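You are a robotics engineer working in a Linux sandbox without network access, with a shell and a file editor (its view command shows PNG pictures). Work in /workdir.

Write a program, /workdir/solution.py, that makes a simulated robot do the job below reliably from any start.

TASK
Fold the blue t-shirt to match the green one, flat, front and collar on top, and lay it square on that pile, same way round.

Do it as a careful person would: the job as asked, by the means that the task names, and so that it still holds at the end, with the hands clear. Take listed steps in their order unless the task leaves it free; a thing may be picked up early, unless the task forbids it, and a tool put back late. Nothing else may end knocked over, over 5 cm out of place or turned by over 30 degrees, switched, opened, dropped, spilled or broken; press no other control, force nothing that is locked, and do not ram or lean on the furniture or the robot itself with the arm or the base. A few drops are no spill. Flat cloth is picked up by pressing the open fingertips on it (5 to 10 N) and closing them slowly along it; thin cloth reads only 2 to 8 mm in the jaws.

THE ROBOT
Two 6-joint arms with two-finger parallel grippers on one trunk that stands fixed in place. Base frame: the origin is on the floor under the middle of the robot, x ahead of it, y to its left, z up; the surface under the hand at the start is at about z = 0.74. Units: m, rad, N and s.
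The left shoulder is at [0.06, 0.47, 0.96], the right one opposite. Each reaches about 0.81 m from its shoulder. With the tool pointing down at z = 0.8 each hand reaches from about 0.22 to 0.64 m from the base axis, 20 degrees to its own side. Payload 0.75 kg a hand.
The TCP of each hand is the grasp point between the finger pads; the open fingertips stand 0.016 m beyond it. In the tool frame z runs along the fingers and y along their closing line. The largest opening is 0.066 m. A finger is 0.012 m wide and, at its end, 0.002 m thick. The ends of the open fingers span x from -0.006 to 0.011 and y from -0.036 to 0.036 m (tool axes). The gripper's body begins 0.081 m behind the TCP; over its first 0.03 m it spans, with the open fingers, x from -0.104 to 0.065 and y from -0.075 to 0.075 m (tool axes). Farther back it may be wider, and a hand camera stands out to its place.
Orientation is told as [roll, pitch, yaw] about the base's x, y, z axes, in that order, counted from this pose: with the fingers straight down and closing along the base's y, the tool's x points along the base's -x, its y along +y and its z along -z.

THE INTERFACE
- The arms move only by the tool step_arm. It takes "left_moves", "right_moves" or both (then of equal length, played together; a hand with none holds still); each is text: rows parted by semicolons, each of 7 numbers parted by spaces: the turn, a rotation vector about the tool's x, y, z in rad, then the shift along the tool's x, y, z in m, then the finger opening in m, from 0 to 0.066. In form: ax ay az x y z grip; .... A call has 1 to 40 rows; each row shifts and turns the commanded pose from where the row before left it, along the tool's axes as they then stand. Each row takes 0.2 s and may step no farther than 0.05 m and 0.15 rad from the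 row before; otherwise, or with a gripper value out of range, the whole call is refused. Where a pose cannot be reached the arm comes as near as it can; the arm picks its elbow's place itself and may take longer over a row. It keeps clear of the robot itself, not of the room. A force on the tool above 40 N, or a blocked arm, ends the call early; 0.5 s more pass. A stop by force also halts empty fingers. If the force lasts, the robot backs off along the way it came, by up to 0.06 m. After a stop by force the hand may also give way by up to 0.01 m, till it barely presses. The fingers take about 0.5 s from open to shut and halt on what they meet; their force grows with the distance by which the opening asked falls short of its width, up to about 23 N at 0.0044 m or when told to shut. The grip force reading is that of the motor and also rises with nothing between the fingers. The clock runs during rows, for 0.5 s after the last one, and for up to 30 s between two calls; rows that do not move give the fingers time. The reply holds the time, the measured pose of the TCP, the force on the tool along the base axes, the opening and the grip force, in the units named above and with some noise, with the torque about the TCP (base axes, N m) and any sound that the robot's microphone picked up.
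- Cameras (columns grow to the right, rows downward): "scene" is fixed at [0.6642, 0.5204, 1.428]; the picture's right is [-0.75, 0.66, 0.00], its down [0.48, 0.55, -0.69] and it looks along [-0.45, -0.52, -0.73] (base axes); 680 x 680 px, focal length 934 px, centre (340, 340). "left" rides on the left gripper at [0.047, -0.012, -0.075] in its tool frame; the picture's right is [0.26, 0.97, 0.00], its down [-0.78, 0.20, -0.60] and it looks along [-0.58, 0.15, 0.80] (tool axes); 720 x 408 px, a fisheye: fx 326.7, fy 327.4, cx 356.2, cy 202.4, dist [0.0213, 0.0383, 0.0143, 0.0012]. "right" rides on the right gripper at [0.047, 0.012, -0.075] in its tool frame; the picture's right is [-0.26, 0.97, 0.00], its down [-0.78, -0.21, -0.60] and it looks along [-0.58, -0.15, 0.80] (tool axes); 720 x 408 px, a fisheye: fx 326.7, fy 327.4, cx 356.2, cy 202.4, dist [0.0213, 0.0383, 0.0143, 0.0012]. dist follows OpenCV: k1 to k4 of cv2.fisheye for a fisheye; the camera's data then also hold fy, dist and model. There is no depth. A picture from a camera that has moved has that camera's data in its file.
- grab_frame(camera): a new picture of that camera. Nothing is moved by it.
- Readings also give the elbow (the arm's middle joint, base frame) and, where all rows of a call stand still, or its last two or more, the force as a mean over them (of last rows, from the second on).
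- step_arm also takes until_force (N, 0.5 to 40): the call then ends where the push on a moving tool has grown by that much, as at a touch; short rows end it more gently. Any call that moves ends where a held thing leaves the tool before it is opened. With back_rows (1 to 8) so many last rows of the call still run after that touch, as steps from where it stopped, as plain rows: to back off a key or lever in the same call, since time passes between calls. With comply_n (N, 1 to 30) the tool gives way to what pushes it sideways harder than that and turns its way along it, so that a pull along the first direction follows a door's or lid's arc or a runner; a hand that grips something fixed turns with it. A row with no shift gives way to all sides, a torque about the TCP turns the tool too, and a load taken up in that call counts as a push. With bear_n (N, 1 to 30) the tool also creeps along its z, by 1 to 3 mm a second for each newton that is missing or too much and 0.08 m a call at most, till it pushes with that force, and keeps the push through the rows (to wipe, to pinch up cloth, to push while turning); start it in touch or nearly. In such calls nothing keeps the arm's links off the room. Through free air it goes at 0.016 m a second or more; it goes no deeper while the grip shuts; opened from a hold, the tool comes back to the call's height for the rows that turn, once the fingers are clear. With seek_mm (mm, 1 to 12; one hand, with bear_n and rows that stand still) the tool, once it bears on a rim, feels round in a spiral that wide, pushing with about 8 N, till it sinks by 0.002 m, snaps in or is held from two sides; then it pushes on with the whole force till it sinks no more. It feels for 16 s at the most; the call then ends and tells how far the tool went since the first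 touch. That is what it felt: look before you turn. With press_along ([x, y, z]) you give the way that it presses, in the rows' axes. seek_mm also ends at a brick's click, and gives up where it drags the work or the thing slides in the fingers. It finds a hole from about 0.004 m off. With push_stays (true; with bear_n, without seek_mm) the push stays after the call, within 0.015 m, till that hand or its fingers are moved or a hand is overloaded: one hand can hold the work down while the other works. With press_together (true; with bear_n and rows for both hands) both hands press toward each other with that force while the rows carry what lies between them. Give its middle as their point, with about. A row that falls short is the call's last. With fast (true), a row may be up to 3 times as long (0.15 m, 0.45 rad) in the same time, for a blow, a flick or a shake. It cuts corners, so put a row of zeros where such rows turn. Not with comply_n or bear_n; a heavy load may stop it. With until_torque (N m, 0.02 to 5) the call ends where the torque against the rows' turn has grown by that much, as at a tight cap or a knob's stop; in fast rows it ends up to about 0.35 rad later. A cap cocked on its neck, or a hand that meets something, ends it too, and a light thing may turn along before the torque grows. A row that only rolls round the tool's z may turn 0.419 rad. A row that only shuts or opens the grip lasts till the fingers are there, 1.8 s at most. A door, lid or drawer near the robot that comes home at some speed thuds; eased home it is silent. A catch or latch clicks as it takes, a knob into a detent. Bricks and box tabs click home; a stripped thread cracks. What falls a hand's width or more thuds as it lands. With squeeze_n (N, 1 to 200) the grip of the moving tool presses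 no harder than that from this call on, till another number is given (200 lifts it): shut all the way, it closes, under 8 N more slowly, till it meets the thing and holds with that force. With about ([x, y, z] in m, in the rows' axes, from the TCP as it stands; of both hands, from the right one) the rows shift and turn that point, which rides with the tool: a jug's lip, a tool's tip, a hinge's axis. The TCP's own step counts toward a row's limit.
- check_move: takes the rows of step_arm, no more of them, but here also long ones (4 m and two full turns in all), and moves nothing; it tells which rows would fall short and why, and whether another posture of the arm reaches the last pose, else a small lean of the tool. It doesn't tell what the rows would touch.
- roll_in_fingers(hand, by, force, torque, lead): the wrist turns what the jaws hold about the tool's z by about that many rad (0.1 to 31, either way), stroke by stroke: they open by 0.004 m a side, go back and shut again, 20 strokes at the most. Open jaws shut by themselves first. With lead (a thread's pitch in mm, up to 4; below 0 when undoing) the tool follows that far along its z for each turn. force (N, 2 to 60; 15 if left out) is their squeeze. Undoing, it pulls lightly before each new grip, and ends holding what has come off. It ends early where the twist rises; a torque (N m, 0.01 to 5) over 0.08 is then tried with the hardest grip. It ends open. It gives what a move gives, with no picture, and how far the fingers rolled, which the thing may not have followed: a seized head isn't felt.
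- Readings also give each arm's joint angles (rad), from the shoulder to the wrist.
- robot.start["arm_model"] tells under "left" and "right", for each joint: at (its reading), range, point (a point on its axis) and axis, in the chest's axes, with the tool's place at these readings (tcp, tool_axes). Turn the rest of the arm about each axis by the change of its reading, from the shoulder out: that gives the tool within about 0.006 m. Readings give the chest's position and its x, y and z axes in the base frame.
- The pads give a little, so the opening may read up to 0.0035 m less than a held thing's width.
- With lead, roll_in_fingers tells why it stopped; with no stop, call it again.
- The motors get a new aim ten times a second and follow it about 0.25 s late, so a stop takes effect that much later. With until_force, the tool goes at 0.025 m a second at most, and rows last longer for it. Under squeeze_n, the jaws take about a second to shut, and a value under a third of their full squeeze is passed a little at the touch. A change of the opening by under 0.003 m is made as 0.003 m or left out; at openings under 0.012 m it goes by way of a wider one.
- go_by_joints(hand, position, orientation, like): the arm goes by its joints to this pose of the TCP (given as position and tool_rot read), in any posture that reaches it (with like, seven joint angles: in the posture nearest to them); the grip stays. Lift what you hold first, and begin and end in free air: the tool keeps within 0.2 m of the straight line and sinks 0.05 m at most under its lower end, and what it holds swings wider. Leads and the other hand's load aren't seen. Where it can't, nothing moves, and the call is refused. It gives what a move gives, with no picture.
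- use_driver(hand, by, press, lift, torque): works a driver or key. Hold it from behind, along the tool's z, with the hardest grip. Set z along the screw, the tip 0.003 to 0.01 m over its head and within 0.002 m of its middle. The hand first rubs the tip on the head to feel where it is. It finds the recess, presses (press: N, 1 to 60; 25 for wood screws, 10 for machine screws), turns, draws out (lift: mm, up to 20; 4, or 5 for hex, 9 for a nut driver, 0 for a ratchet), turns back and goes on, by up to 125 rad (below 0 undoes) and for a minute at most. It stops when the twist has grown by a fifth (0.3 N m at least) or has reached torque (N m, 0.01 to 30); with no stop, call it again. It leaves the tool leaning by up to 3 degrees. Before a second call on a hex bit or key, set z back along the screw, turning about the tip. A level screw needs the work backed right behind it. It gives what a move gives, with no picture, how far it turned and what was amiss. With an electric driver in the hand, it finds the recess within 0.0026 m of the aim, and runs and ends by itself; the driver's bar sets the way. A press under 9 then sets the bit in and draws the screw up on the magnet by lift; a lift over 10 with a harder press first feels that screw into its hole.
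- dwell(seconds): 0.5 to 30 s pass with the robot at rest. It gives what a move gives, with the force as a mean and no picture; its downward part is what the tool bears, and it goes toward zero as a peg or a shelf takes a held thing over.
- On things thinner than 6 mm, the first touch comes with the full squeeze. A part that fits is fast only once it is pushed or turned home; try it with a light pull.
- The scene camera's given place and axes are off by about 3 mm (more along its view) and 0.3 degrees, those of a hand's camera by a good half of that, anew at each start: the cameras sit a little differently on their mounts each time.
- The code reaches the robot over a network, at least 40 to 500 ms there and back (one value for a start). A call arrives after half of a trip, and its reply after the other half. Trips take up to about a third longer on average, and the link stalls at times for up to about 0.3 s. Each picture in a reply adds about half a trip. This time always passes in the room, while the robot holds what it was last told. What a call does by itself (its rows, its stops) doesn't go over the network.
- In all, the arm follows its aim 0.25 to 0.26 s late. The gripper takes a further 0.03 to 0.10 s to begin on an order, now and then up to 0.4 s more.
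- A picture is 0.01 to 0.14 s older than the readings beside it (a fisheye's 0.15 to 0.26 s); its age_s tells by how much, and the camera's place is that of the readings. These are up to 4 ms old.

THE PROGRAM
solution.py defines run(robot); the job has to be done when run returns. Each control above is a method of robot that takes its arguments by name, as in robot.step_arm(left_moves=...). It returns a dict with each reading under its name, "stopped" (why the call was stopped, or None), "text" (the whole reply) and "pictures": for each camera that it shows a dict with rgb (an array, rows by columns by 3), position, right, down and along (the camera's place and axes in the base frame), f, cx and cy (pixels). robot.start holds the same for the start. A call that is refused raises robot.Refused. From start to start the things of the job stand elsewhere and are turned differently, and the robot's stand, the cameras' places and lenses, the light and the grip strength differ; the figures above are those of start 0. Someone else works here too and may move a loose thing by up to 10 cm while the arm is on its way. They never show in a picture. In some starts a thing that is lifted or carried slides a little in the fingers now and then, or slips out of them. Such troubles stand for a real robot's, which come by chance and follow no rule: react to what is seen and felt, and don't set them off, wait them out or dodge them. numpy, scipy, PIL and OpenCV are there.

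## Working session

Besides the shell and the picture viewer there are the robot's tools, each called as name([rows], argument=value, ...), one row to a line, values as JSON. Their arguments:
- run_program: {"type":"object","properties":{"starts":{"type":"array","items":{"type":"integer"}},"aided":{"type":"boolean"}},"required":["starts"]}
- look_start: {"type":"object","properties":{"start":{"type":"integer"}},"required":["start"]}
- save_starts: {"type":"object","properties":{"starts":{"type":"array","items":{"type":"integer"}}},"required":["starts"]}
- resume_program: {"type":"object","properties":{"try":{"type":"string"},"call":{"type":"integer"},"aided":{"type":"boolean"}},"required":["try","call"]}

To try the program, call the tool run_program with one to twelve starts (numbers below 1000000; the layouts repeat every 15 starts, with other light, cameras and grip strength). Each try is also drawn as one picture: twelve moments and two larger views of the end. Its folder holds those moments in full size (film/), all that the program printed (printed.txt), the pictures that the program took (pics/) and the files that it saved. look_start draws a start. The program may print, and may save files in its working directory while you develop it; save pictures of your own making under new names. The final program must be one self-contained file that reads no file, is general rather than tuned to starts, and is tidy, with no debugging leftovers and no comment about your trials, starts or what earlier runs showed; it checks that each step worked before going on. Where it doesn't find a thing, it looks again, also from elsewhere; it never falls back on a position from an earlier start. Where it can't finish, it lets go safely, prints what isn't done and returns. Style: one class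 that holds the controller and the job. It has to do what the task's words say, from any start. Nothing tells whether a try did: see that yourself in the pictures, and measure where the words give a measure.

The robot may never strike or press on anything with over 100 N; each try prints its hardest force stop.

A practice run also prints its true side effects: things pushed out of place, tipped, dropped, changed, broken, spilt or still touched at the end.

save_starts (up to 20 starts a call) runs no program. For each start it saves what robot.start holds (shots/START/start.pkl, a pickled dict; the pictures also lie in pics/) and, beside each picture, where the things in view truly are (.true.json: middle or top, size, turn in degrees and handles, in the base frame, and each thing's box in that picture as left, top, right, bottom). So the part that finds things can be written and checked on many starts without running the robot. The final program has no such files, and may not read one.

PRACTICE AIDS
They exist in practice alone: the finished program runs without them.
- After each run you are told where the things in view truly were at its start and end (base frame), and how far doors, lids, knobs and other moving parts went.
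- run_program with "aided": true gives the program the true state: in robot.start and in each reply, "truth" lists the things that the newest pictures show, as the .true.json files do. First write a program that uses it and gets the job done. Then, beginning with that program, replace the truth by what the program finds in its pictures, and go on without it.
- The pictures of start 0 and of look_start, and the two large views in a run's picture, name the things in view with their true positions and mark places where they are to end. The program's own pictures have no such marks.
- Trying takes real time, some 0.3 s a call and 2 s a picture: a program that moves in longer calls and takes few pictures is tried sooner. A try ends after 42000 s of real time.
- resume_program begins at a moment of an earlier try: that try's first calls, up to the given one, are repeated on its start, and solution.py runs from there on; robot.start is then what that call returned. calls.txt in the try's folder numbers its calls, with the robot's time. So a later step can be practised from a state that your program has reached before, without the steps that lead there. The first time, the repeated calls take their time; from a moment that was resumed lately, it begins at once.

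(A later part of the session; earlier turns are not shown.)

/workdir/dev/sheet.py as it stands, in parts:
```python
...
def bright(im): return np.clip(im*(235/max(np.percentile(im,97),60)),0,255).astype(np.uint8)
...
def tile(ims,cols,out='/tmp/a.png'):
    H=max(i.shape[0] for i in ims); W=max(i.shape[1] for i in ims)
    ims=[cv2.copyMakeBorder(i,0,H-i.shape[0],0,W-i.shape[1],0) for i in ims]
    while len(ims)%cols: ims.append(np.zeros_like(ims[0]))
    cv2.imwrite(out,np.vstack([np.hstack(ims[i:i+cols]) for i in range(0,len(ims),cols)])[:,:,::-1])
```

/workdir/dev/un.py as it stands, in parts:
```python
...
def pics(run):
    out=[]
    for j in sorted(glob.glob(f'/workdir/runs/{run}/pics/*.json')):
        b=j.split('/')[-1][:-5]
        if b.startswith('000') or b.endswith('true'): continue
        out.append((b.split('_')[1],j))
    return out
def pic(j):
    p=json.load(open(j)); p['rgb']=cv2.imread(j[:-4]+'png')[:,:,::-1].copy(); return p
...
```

run_program(starts=[96,97,98,99,100,101,102,103,104,105,106,107])

```text
start 96: the program ran to its end; ended at 231 s after 121 calls; force stops 0; side effects: none; picture: runs/026_start96/film.png
truly, at the start (base frame, m): blue t-shirt middle [0.441, 0.127, 0.742], its own corners (two of the hem, then the upper outer ends) [[0.216, -0.048, 0.742], [0.203, 0.284, 0.742], [0.546, 0.384, 0.743], [0.566, -0.12, 0.743]], the middle of its top edge [0.644, 0.135, 0.742], 100% lying open; folded green t-shirt middle [0.468, -0.355, 0.771], turned -76.0 degrees; folded red t-shirt middle [0.47, -0.357, 0.75], turned -79.0 degrees
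truly, at the end (base frame, m): blue t-shirt middle [0.448, -0.35, 0.795], its own corners (two of the hem, then the upper outer ends) [[0.506, -0.298, 0.796], [0.547, -0.381, 0.789], [0.467, -0.286, 0.794], [0.499, -0.377, 0.804]], the middle of its top edge [0.567, -0.324, 0.783], 29% lying open; folded green t-shirt middle [0.469, -0.344, 0.771], turned -74.0 degrees; folded red t-shirt middle [0.469, -0.342, 0.75], turned -75.0 degrees

start 97: the program ran to its end; ended at 240 s after 128 calls; force stops 0; side effects: none; picture: runs/026_start97/film.png
truly, at the start (base frame, m): blue t-shirt middle [0.43, 0.061, 0.742], its own corners (two of the hem, then the upper outer ends) [[0.186, -0.086, 0.742], [0.213, 0.246, 0.742], [0.565, 0.303, 0.743], [0.524, -0.2, 0.743]], the middle of its top edge [0.632, 0.045, 0.742], 100% lying open
truly, at the end (base frame, m): blue t-shirt middle [0.446, -0.4, 0.794], its own corners (two of the hem, then the upper outer ends) [[0.551, -0.365, 0.787], [0.522, -0.495, 0.788], [0.479, -0.361, 0.798], [0.48, -0.468, 0.8]], the middle of its top edge [0.558, -0.432, 0.783], 28% lying open; folded green t-shirt middle [0.464, -0.406, 0.771], turned -105.0 degrees; folded red t-shirt middle [0.464, -0.408, 0.75], turned -104.0 degrees

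start 98: the program ran to its end; ended at 240 s after 121 calls; force stops 0; side effects: none; picture: runs/026_start98/film.png
truly, at the start (base frame, m): blue t-shirt middle [0.516, 0.193, 0.742], its own corners (two of the hem, then the upper outer ends) [[0.298, 0.01, 0.742], [0.273, 0.342, 0.742], [0.612, 0.453, 0.743], [0.65, -0.05, 0.743]], the middle of its top edge [0.718, 0.209, 0.742], 100% lying open; folded green t-shirt middle [0.4, -0.335, 0.771], turned -88.0 degrees; folded red t-shirt middle [0.4, -0.342, 0.75], turned -90.0 degrees
truly, at the end (base frame, m): blue t-shirt middle [0.382, -0.323, 0.795], its own corners (two of the hem, then the upper outer ends) [[0.461, -0.301, 0.792], [0.455, -0.391, 0.792], [0.425, -0.283, 0.793], [0.415, -0.36, 0.812]], the middle of its top edge [0.503, -0.32, 0.783], 29% lying open; folded green t-shirt middle [0.405, -0.324, 0.771], turned -89.0 degrees; folded red t-shirt middle [0.408, -0.324, 0.75], turned -90.0 degrees

start 99: the program ran to its end; ended at 210 s after 118 calls; force stops 0; side effects: none; picture: runs/026_start99/film.png
truly, at the start (base frame, m): blue t-shirt middle [0.513, 0.174, 0.742], its own corners (two of the hem, then the upper outer ends) [[0.281, 0.008, 0.742], [0.282, 0.341, 0.742], [0.628, 0.426, 0.743], [0.627, -0.079, 0.743]], the middle of its top edge [0.716, 0.174, 0.742], 100% lying open; folded green t-shirt middle [0.441, -0.314, 0.771], turned -87.0 degrees; folded red t-shirt middle [0.442, -0.321, 0.75], turned -90.0 degrees
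truly, at the end (base frame, m): blue t-shirt middle [0.428, -0.307, 0.797], its own corners (two of the hem, then the upper outer ends) [[0.529, -0.242, 0.793], [0.502, -0.369, 0.787], [0.446, -0.272, 0.791], [0.496, -0.333, 0.801]], the middle of its top edge [0.552, -0.296, 0.782], 29% lying open; folded green t-shirt middle [0.439, -0.309, 0.771], turned -87.0 degrees; folded red t-shirt middle [0.442, -0.307, 0.75], turned -87.0 degrees

start 100: the program ran to its end; ended at 225 s after 122 calls; force stops 0; side effects: none; picture: runs/026_start100/film.png
truly, at the start (base frame, m): blue t-shirt middle [0.453, 0.169, 0.742], its own corners (two of the hem, then the upper outer ends) [[0.184, 0.075, 0.742], [0.278, 0.395, 0.742], [0.635, 0.379, 0.743], [0.491, -0.105, 0.743]], the middle of its top edge [0.647, 0.112, 0.742], 100% lying open; folded green t-shirt middle [0.421, -0.257, 0.771], turned -89.0 degrees; folded red t-shirt middle [0.42, -0.266, 0.75], turned -92.0 degrees
truly, at the end (base frame, m): blue t-shirt middle [0.405, -0.254, 0.795], its own corners (two of the hem, then the upper outer ends) [[0.476, -0.227, 0.791], [0.502, -0.33, 0.789], [0.428, -0.195, 0.796], [0.438, -0.279, 0.791]], the middle of its top edge [0.529, -0.259, 0.783], 27% lying open; folded green t-shirt middle [0.415, -0.253, 0.771], turned -90.0 degrees; folded red t-shirt middle [0.417, -0.254, 0.75], turned -90.0 degrees

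start 101: the program ran to its end; ended at 222 s after 121 calls; force stops 0; side effects: none; picture: runs/026_start101/film.png
truly, at the start (base frame, m): blue t-shirt middle [0.481, 0.118, 0.742], its own corners (two of the hem, then the upper outer ends) [[0.224, -0.006, 0.742], [0.282, 0.322, 0.742], [0.638, 0.347, 0.743], [0.551, -0.15, 0.743]], the middle of its top edge [0.681, 0.083, 0.742], 100% lying open; folded green t-shirt middle [0.454, -0.301, 0.771], turned -109.0 degrees
truly, at the end (base frame, m): blue t-shirt middle [0.432, -0.285, 0.794], its own corners (two of the hem, then the upper outer ends) [[0.544, -0.262, 0.794], [0.499, -0.372, 0.79], [0.488, -0.26, 0.794], [0.445, -0.342, 0.797]], the middle of its top edge [0.542, -0.321, 0.783], 29% lying open; folded green t-shirt middle [0.447, -0.291, 0.771], turned -112.0 degrees; folded red t-shirt middle [0.446, -0.288, 0.75], turned -112.0 degrees

start 102: the program ran to its end; ended at 250 s after 139 calls; force stops 0; side effects: none; picture: runs/026_start102/film.png
truly, at the start (base frame, m): blue t-shirt middle [0.502, 0.112, 0.742], its own corners (two of the hem, then the upper outer ends) [[0.288, -0.075, 0.742], [0.256, 0.256, 0.742], [0.591, 0.374, 0.742], [0.641, -0.128, 0.743]], the middle of its top edge [0.704, 0.132, 0.742], 100% lying open; folded green t-shirt middle [0.514, -0.313, 0.771], turned -92.0 degrees; folded red t-shirt middle [0.513, -0.324, 0.75], turned -95.0 degrees
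truly, at the end (base frame, m): blue t-shirt middle [0.487, -0.311, 0.794], its own corners (two of the hem, then the upper outer ends) [[0.579, -0.242, 0.786], [0.547, -0.408, 0.789], [0.551, -0.276, 0.785], [0.516, -0.359, 0.803]], the middle of its top edge [0.613, -0.319, 0.783], 31% lying open; folded green t-shirt middle [0.503, -0.312, 0.771], turned -96.0 degrees; folded red t-shirt middle [0.501, -0.317, 0.75], turned -95.0 degrees

start 103: the program ran to its end; ended at 237 s after 127 calls; force stops 0; side effects: none; picture: runs/026_start103/film.png
truly, at the start (base frame, m): blue t-shirt middle [0.467, 0.211, 0.742], its own corners (two of the hem, then the upper outer ends) [[0.217, 0.075, 0.742], [0.258, 0.405, 0.742], [0.612, 0.447, 0.743], [0.55, -0.053, 0.743]], the middle of its top edge [0.668, 0.186, 0.742], 100% lying open; folded green t-shirt middle [0.394, -0.259, 0.771], turned -84.0 degrees; folded red t-shirt middle [0.396, -0.264, 0.75], turned -87.0 degrees
truly, at the end (base frame, m): blue t-shirt middle [0.375, -0.26, 0.794], its own corners (two of the hem, then the upper outer ends) [[0.462, -0.212, 0.787], [0.472, -0.333, 0.792], [0.404, -0.228, 0.795], [0.413, -0.302, 0.798]], the middle of its top edge [0.492, -0.251, 0.783], 29% lying open; folded green t-shirt middle [0.396, -0.254, 0.771], turned -86.0 degrees; folded red t-shirt middle [0.399, -0.252, 0.75], turned -87.0 degrees

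start 104: the program ran to its end; ended at 219 s after 127 calls; force stops 0; side effects: none; picture: runs/026_start104/film.png
truly, at the start (base frame, m): blue t-shirt middle [0.435, 0.058, 0.742], its own corners (two of the hem, then the upper outer ends) [[0.206, -0.112, 0.742], [0.201, 0.221, 0.742], [0.545, 0.312, 0.743], [0.554, -0.193, 0.743]], the middle of its top edge [0.638, 0.061, 0.742], 100% lying open; folded green t-shirt middle [0.456, -0.423, 0.771], turned -105.0 degrees
truly, at the end (base frame, m): blue t-shirt middle [0.435, -0.403, 0.794], its own corners (two of the hem, then the upper outer ends) [[0.543, -0.397, 0.786], [0.514, -0.483, 0.788], [0.502, -0.378, 0.798], [0.465, -0.463, 0.795]], the middle of its top edge [0.542, -0.427, 0.783], 27% lying open; folded green t-shirt middle [0.456, -0.409, 0.771], turned -108.0 degrees; folded red t-shirt middle [0.456, -0.411, 0.75], turned -108.0 degrees

start 105: the program ran to its end; ended at 271 s after 125 calls; force stops 0; side effects: none; picture: runs/026_start105/film.png
truly, at the start (base frame, m): blue t-shirt middle [0.522, 0.172, 0.742], its own corners (two of the hem, then the upper outer ends) [[0.268, 0.043, 0.742], [0.319, 0.372, 0.742], [0.675, 0.404, 0.743], [0.596, -0.095, 0.743]], the middle of its top edge [0.722, 0.141, 0.742], 100% lying open; folded green t-shirt middle [0.499, -0.256, 0.771], turned -83.0 degrees; folded red t-shirt middle [0.501, -0.26, 0.75], turned -85.0 degrees
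truly, at the end (base frame, m): blue t-shirt middle [0.47, -0.243, 0.794], its own corners (two of the hem, then the upper outer ends) [[0.54, -0.187, 0.788], [0.562, -0.311, 0.785], [0.516, -0.193, 0.795], [0.506, -0.28, 0.807]], the middle of its top edge [0.592, -0.231, 0.783], 29% lying open; folded green t-shirt middle [0.491, -0.239, 0.771], turned -85.0 degrees; folded red t-shirt middle [0.493, -0.234, 0.75], turned -84.0 degrees

start 106: the program ran to its end; ended at 238 s after 138 calls; force stops 0; side effects: none; picture: runs/026_start106/film.png
truly, at the start (base frame, m): blue t-shirt middle [0.526, 0.11, 0.742], its own corners (two of the hem, then the upper outer ends) [[0.332, -0.099, 0.742], [0.266, 0.227, 0.742], [0.588, 0.38, 0.743], [0.689, -0.114, 0.743]], the middle of its top edge [0.725, 0.151, 0.742], 100% lying open; folded green t-shirt middle [0.572, -0.359, 0.771], turned -112.0 degrees; folded red t-shirt middle [0.566, -0.362, 0.75], turned -114.0 degrees
truly, at the end (base frame, m): blue t-shirt middle [0.562, -0.361, 0.796], its own corners (two of the hem, then the upper outer ends) [[0.655, -0.34, 0.787], [0.619, -0.458, 0.783], [0.618, -0.325, 0.794], [0.589, -0.424, 0.808]], the middle of its top edge [0.668, -0.412, 0.783], 28% lying open; folded green t-shirt middle [0.575, -0.364, 0.771], turned -110.0 degrees; folded red t-shirt middle [0.57, -0.363, 0.75], turned -109.0 degrees

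start 107: the program ran to its end; ended at 198 s after 115 calls; force stops 0; side effects: none; picture: runs/026_start107/film.png
truly, at the start (base frame, m): blue t-shirt middle [0.522, 0.084, 0.742], its own corners (two of the hem, then the upper outer ends) [[0.25, -0.001, 0.742], [0.354, 0.315, 0.742], [0.71, 0.287, 0.743], [0.552, -0.192, 0.743]], the middle of its top edge [0.714, 0.02, 0.742], 100% lying open; folded green t-shirt middle [0.411, -0.404, 0.771], turned -82.0 degrees; folded red t-shirt middle [0.413, -0.408, 0.75], turned -85.0 degrees
truly, at the end (base frame, m): blue t-shirt middle [0.393, -0.396, 0.794], its own corners (two of the hem, then the upper outer ends) [[0.469, -0.349, 0.788], [0.501, -0.452, 0.786], [0.401, -0.338, 0.795], [0.448, -0.448, 0.795]], the middle of its top edge [0.512, -0.384, 0.783], 28% lying open; folded green t-shirt middle [0.41, -0.397, 0.771], turned -82.0 degrees; folded red t-shirt middle [0.411, -0.391, 0.75], turned -83.0 degrees
```

```bash
cd /workdir/dev; export PYTHONPATH=.:$PYTHONPATH; cat > ends/026.txt <<'E'
96 0.448 -0.35 0.567 -0.324 0.469 -0.344 -74
97 0.446 -0.4 0.558 -0.432 0.464 -0.406 -105
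98 0.382 -0.323 0.503 -0.32 0.405 -0.324 -89
99 0.428 -0.307 0.552 -0.296 0.439 -0.309 -87
100 0.405 -0.254 0.529 -0.259 0.415 -0.253 -90
101 0.432 -0.285 0.542 -0.321 0.447 -0.291 -112
102 0.487 -0.311 0.613 -0.319 0.503 -0.312 -96
103 0.375 -0.26 0.492 -0.251 0.396 -0.254 -86
104 0.435 -0.403 0.542 -0.427 0.456 -0.409 -108
105 0.47 -0.243 0.592 -0.231 0.491 -0.239 -85
106 0.562 -0.361 0.668 -0.412 0.575 -0.364 -110
107 0.393 -0.396 0.512 -0.384 0.41 -0.397 -82
E
tail -n 3 ../runs/026_*/printed.txt; python3 un.py 026; python3 prof.py 026
```

```text
==> ../runs/026_start100/printed.txt <==

==> ../runs/026_start101/printed.txt <==

==> ../runs/026_start102/printed.txt <==

==> ../runs/026_start103/printed.txt <==

==> ../runs/026_start104/printed.txt <==

==> ../runs/026_start105/printed.txt <==

==> ../runs/026_start106/printed.txt <==

==> ../runs/026_start107/printed.txt <==

==> ../runs/026_start96/printed.txt <==

==> ../runs/026_start97/printed.txt <==

==> ../runs/026_start98/printed.txt <==

==> ../runs/026_start99/printed.txt <==
96 size 235x188 (body 180) edges far -6 near +12 L -2 R +2 | turn -0.0 fill 0.91 out 5 | neck u 100 v -8 off-middle -6 | mid [-22.   0.] cam [-3.  1.]
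97 size 232x197 (body 180) edges far -4 near +8 L +8 R -0 | turn +2.7 fill 0.87 out 11 | neck u 98 v -1 off-middle -5 | mid [-19.   1.] cam [-8.  2.]
98 size 245x194 (body 185) edges far -2 near +18 L +2 R +2 | turn -3.7 fill 0.91 out 5 | neck u 98 v +2 off-middle +2 | mid [-23.   1.] cam [4. 5.]
99 size 238x198 (body 186) edges far +6 near +2 L +12 R -4 | turn +1.1 fill 0.87 out 6 | neck u 114 v +7 off-middle -1 | mid [-11.   3.] cam [ 2. -5.]
100 size 230x183 (body 171) edges far +8 near -8 L -6 R -0 | turn +2.0 fill 0.89 out 6 | neck u 114 v -6 off-middle -4 | mid [-10.  -1.] cam [-3. -8.]
101 size 228x196 (body 185) edges far -4 near +2 L +4 R +2 | turn +2.7 fill 0.91 out 5 | neck u 99 v +8 off-middle +7 | mid [-16.  -0.] cam [1. 0.]
102 size 240x203 (body 193) edges far +6 near +6 L +6 R +8 | turn -0.0 fill 0.89 out 7 | neck u 110 v +5 off-middle +5 | mid [-16.  -1.] cam [9. 2.]
103 size 233x190 (body 185) edges far -8 near +12 L -2 R +2 | turn -0.0 fill 0.92 out 2 | neck u 96 v -4 off-middle -2 | mid [-21.  -5.] cam [-1. -2.]
104 size 224x194 (body 185) edges far -14 near +10 L +8 R -4 | turn -0.0 fill 0.90 out 6 | neck u 87 v +9 off-middle +3 | mid [-22.  -1.] cam [-1.  1.]
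105 size 241x202 (body 190) edges far -2 near +14 L +6 R +6 | turn -1.1 fill 0.88 out 9 | neck u 101 v -1 off-middle -1 | mid [-21.  -2.] cam [2. 1.]
106 size 229x196 (body 184) edges far +2 near -2 L +4 R +2 | turn -2.1 fill 0.88 out 8 | neck u 104 v -13 off-middle -14 | mid [-13.  -2.] cam [-9. -5.]
107 size 228x188 (body 180) edges far -2 near +0 L +2 R -4 | turn -1.2 fill 0.91 out 5 | neck u 103 v -1 off-middle -4 | mid [-17.   3.] cam [7. 1.]
026 96 L [97 98 98 95 92 90] R [79 85 87 85 85 86] max 185
026 97 L [ 91 101 105  99  91  86] R [78 90 89 88 85 81] max 195
026 98 L [89 90 90 89 86 89] R [ 97 100 100  97  92  92] max 190
026 99 L [94 92 93 91 87 89] R [73 98 96 92 96 93] max 192
026 100 L [82 87 93 89 87 84] R [75 86 86 83 81 83] max 179
026 101 L [88 91 93 89 90 88] R [99 99 97 95 91 88] max 192
026 102 L [89 90 97 96 92 88] R [101 101 103 100  98  87] max 200
026 103 L [95 96 96 94 91 89] R [87 89 91 91 89 86] max 187
026 104 L [94 96 94 90 87 83] R [95 97 96 94 89 84] max 193
026 105 L [ 91  94 100  97  91  89] R [97 98 99 97 91 88] max 199
026 106 L [ 97 101 108 105  96  91] R [79 84 85 85 84 83] max 193
026 107 L [93 94 92 93 90 89] R [80 89 88 88 86 88] max 183
026 MEAN L [92. 94. 97. 94. 90. 88.] R [87. 93. 93. 91. 89. 87.] sd [[4.0, 4.0, 5.0, 5.0, 3.0, 2.0], [10.0, 6.0, 6.0, 5.0, 5.0, 3.0]] max 191.0 6.0
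```

View /tmp/a.png

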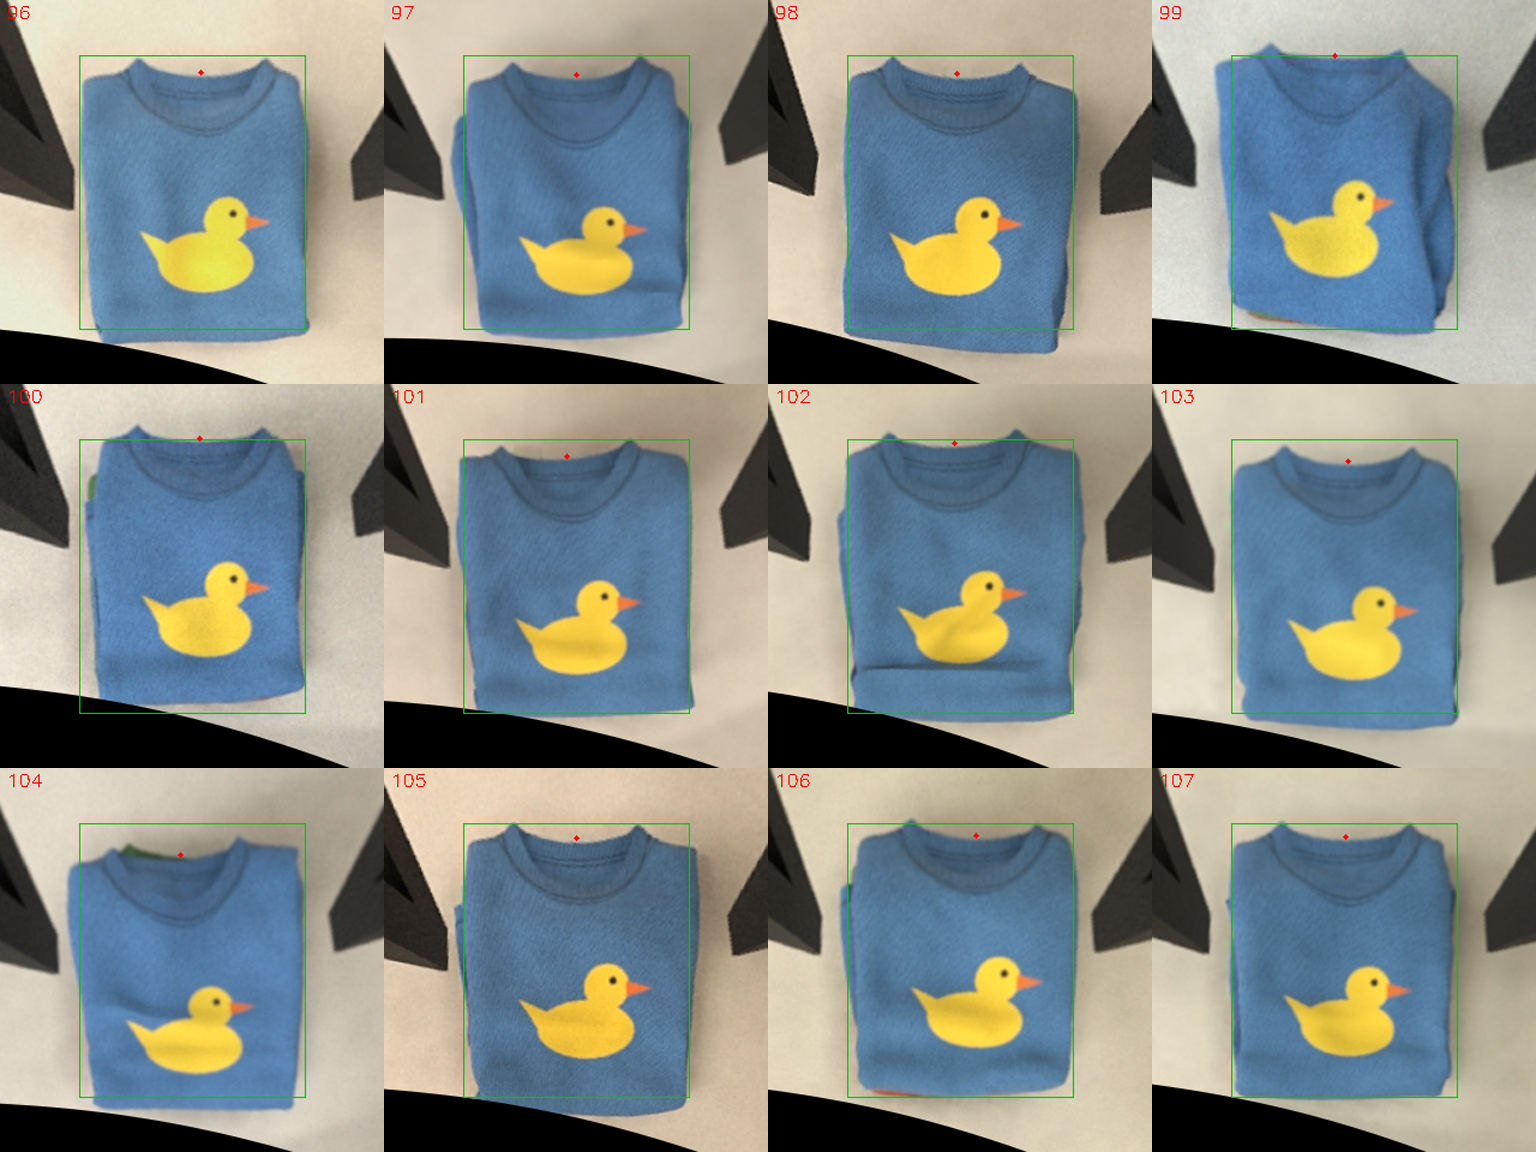

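View /workdir/runs/026_start99/film.png

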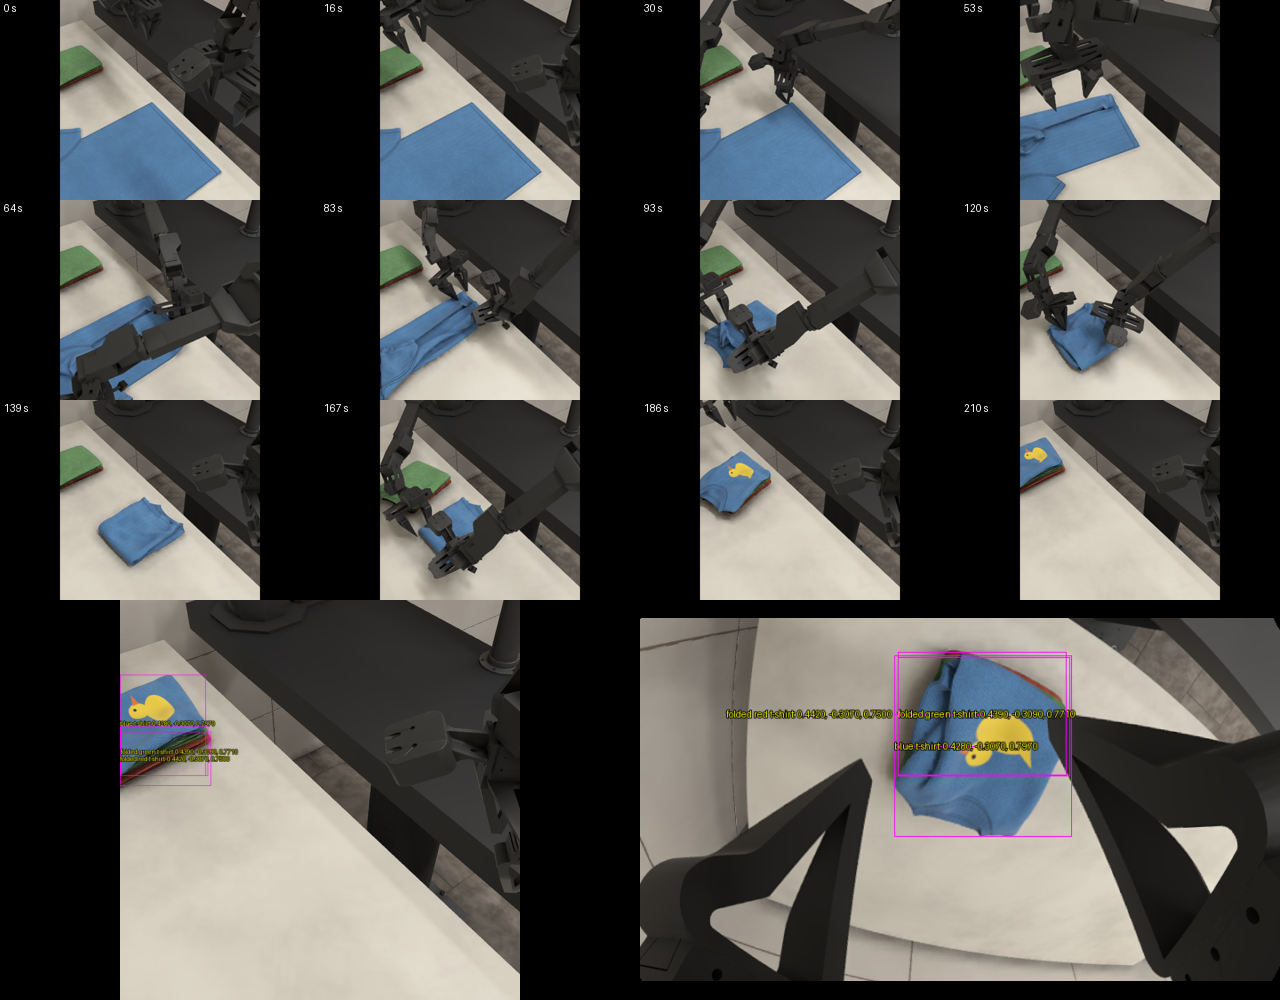

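View /workdir/runs/026_start102/film.png

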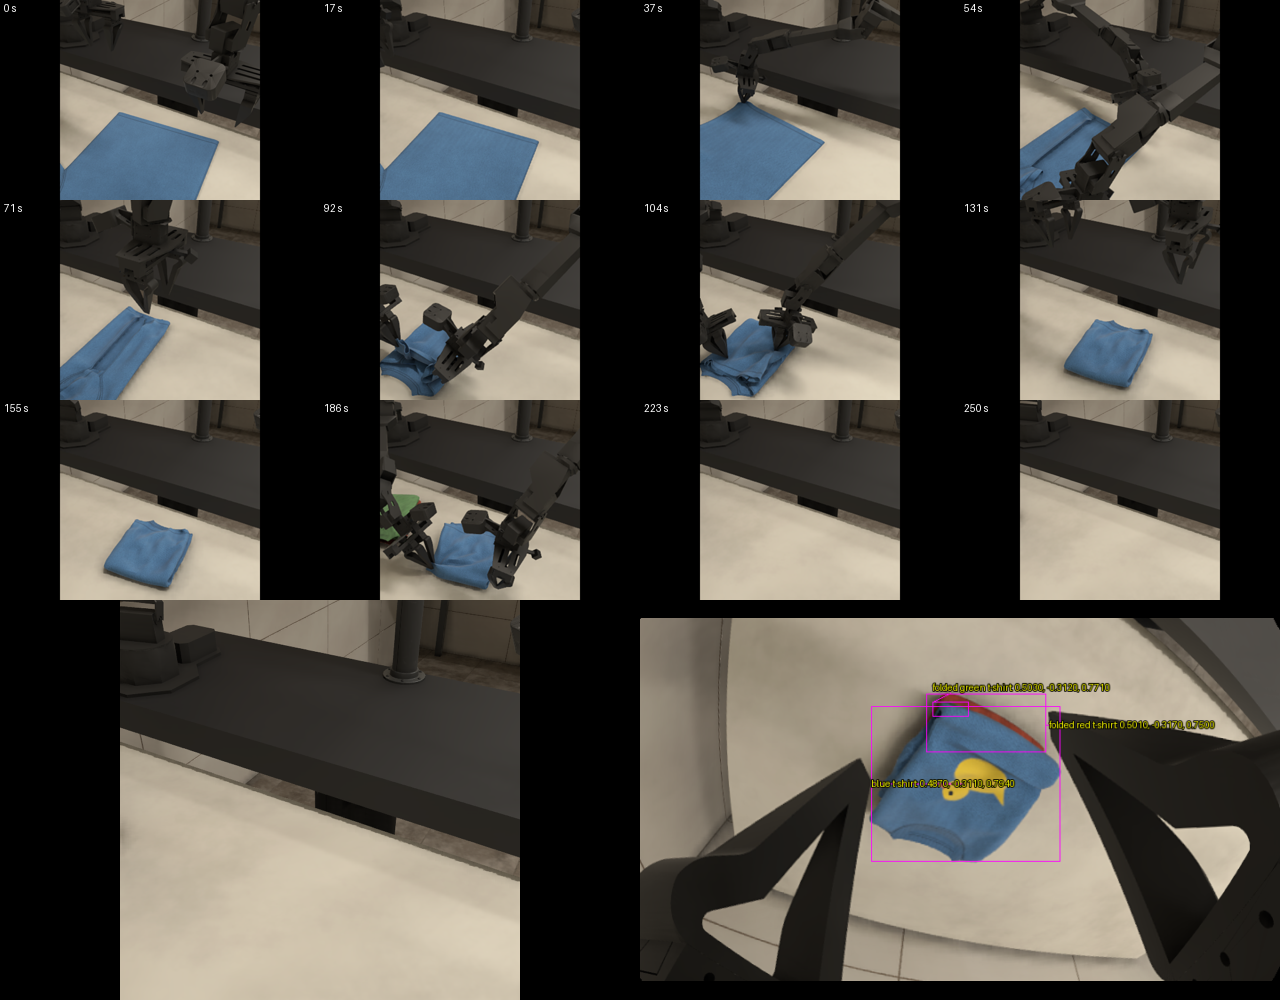

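```bash
cd /workdir; ls runs/026_start99/film runs/026_start99/pics | head -120; cat runs/026_start102/calls.txt | cut -c1-110 | tail -75
```

```text
runs/026_start99/film:
00_0s.png
01_16s.png
02_30s.png
03_53s.png
04_64s.png
05_83s.png
06_93s.png
07_120s.png
08_139s.png
09_167s.png
10_186s.png
11_210s.png

runs/026_start99/pics:
000_left.json
000_left.png
000_right.json
000_right.png
000_scene.json
000_scene.png
002_scene.json
002_scene.png
003_left.json
003_left.png
004_right.json
004_right.png
006_left.json
006_left.png
007_right.json
007_right.png
010_left.json
010_left.png
011_right.json
011_right.png
013_left.json
013_left.png
014_right.json
014_right.png
018_right.json
018_right.png
020_right.json
020_right.png
023_left.json
023_left.png
024_right.json
024_right.png
028_left.json
028_left.png
029_right.json
029_right.png
041_left.json
041_left.png
042_right.json
042_right.png
045_left.json
045_left.png
047_right.json
047_right.png
058_left.json
058_left.png
059_right.json
059_right.png
062_left.json
062_left.png
063_right.json
063_right.png
069_left.json
069_left.png
071_right.json
071_right.png
077_left.json
077_left.png
078_right.json
078_right.png
085_left.json
085_left.png
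086_right.json
086_right.png
093_left.json
093_left.png
094_right.json
094_right.png
097_right.json
097_right.png
100_right.json
100_right.png
108_right.json
108_right.png
110_right.json
110_right.png
113_left.json
113_left.png
114_right.json
114_right.png
124_left.json
124_left.png
125_right.json
125_right.png
131_right.json
131_right.png
133_right.json
133_right.png
140_right.json
140_right.png
143_right.json
143_right.png
65 107.8 s step_arm
66 109.1 s step_arm
67 114.2 s step_arm
68 114.3 s grab_frame
69 114.6 s grab_frame
70 120.5 s step_arm
71 124.3 s step_arm
72 125.6 s step_arm
73 130.7 s step_arm
74 130.8 s grab_frame
75 131.1 s grab_frame
76 133.8 s step_arm
77 137.0 s step_arm
78 137.2 s grab_frame
79 138.8 s step_arm
80 138.9 s grab_frame
81 144.3 s step_arm
82 146.9 s step_arm
83 148.8 s step_arm
84 149.8 s step_arm
85 153.3 s step_arm
86 153.4 s grab_frame
87 155.0 s step_arm
88 155.1 s grab_frame
89 160.5 s step_arm
90 164.3 s step_arm
91 166.2 s step_arm
92 167.3 s step_arm
93 170.8 s step_arm
94 170.9 s grab_frame
95 172.5 s step_arm
96 172.6 s grab_frame
97 175.9 s step_arm
98 177.5 s step_arm
99 177.7 s grab_frame
100 178.0 s grab_frame
101 180.3 s step_arm
102 181.8 s step_arm
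103 182.8 s step_arm
104 183.9 s step_arm
105 185.6 s step_arm
106 185.7 s grab_frame
107 188.1 s step_arm
108 188.9 s step_arm
109 190.2 s step_arm
110 193.4 s step_arm
111 196.6 s step_arm
112 198.9 s step_arm
113 201.9 s step_arm
114 202.1 s grab_frame
115 202.3 s grab_frame
116 203.5 s step_arm
117 205.4 s step_arm
118 209.1 s step_arm
119 212.6 s step_arm
120 212.7 s grab_frame
121 214.3 s step_arm
122 214.4 s grab_frame
123 219.7 s step_arm
124 223.4 s step_arm
125 225.3 s step_arm
126 226.4 s step_arm
127 229.9 s step_arm
128 230.0 s grab_frame
129 231.6 s step_arm
130 231.8 s grab_frame
131 236.8 s step_arm
132 239.6 s step_arm
133 241.5 s step_arm
134 242.5 s step_arm
135 246.0 s step_arm
136 246.1 s grab_frame
137 247.7 s step_arm
138 247.8 s grab_frame
139 250.1 s step_arm
```

```bash
cd /workdir/dev; export PYTHONPATH=.:$PYTHONPATH; cat > close.py <<'E'
import sys,cv2,numpy as np
from un import pics,pic
from sheet import bright,tile
ims=[]
for a in sys.argv[1:]:
    r,idx=a.split(':'); L=pics(r)
    for i in map(int,idx.split(',')):
        im=bright(pic(L[i][1])['rgb']); im=cv2.resize(im[:,110:610],None,fx=1.05,fy=1.05,interpolation=cv2.INTER_CUBIC).copy(); cv2.putText(im,r+' '+L[i][1].split('/')[-1],(5,15),0,0.5,(255,0,0),1); ims.append(im)
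tile(ims,3)
E
python3 close.py 026_start99:-10,-9,-8,-7,-6,-5,-4,-3,-1
```

```text
(no output)
```

View /tmp/a.png

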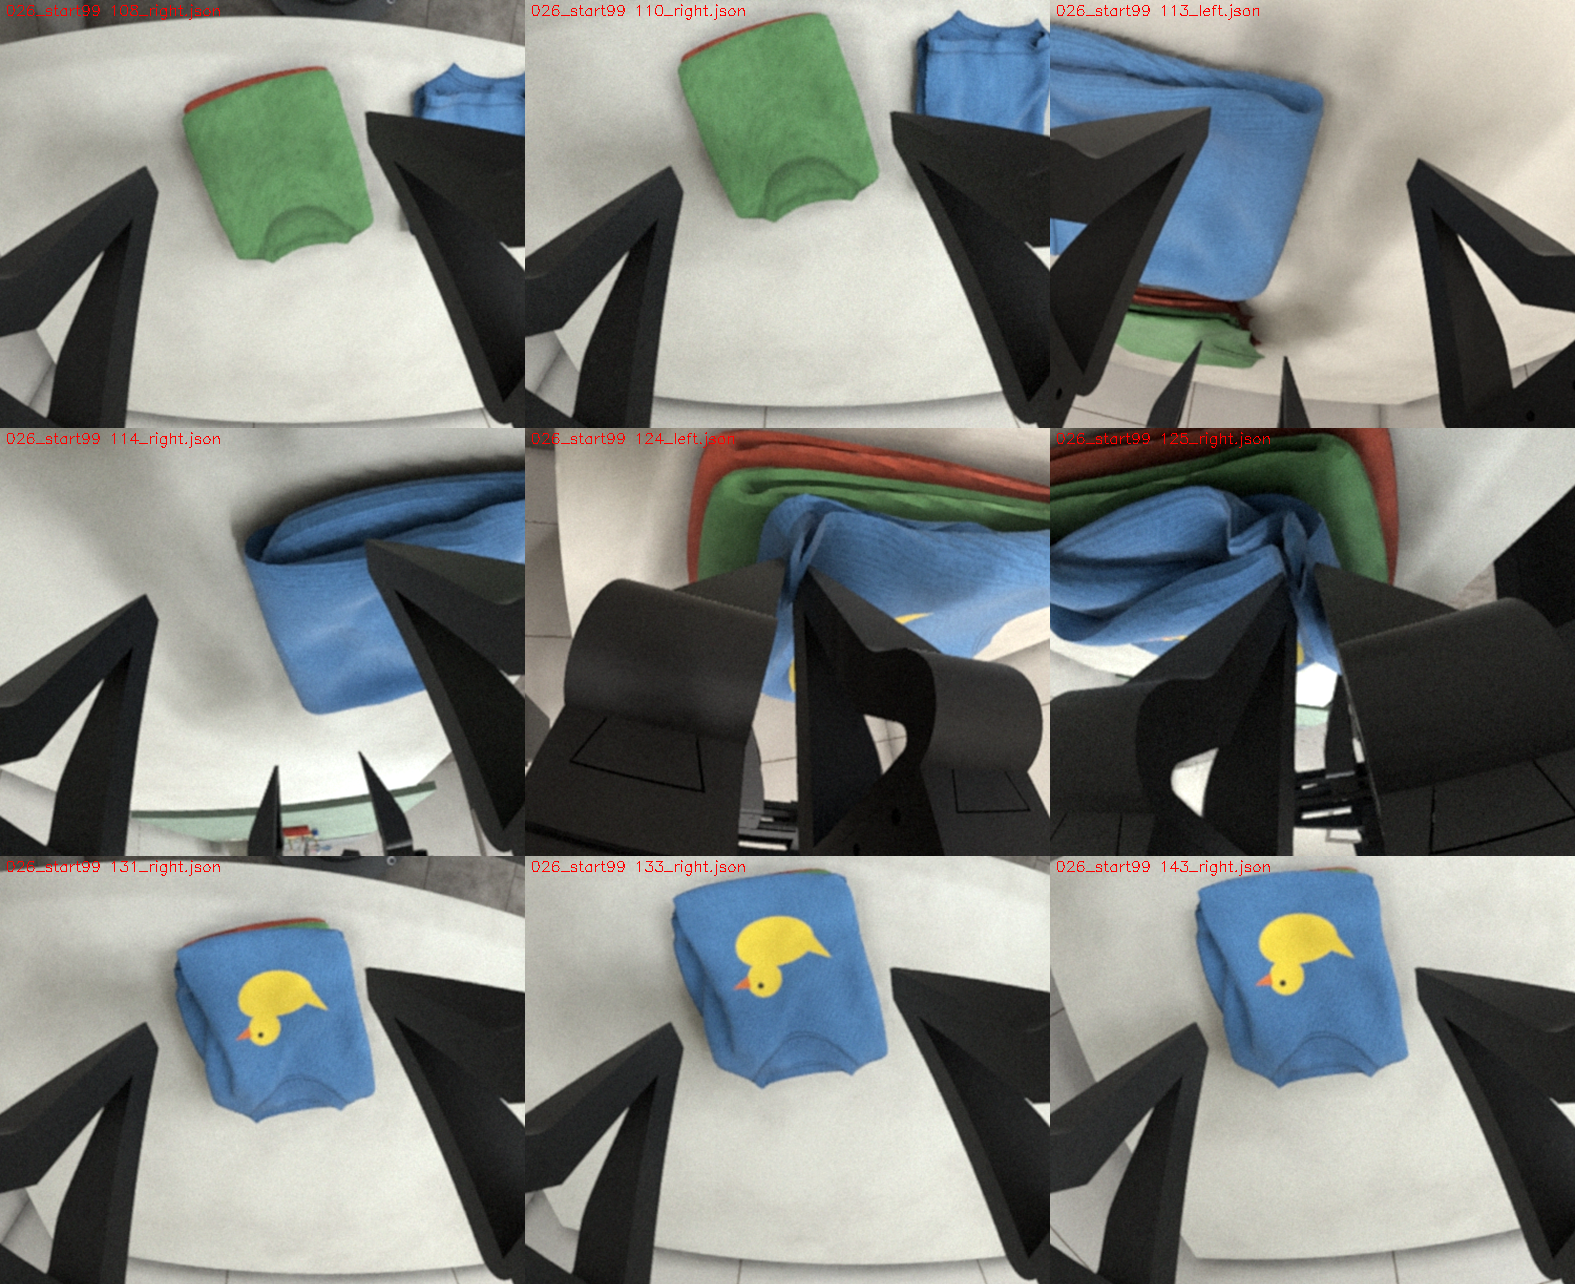

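```bash
cd /workdir/dev; export PYTHONPATH=.:$PYTHONPATH; python3 close.py 026_start102:-11,-10,-9,-8,-7,-6,-5,-2,-1
```

```text
(no output)
```

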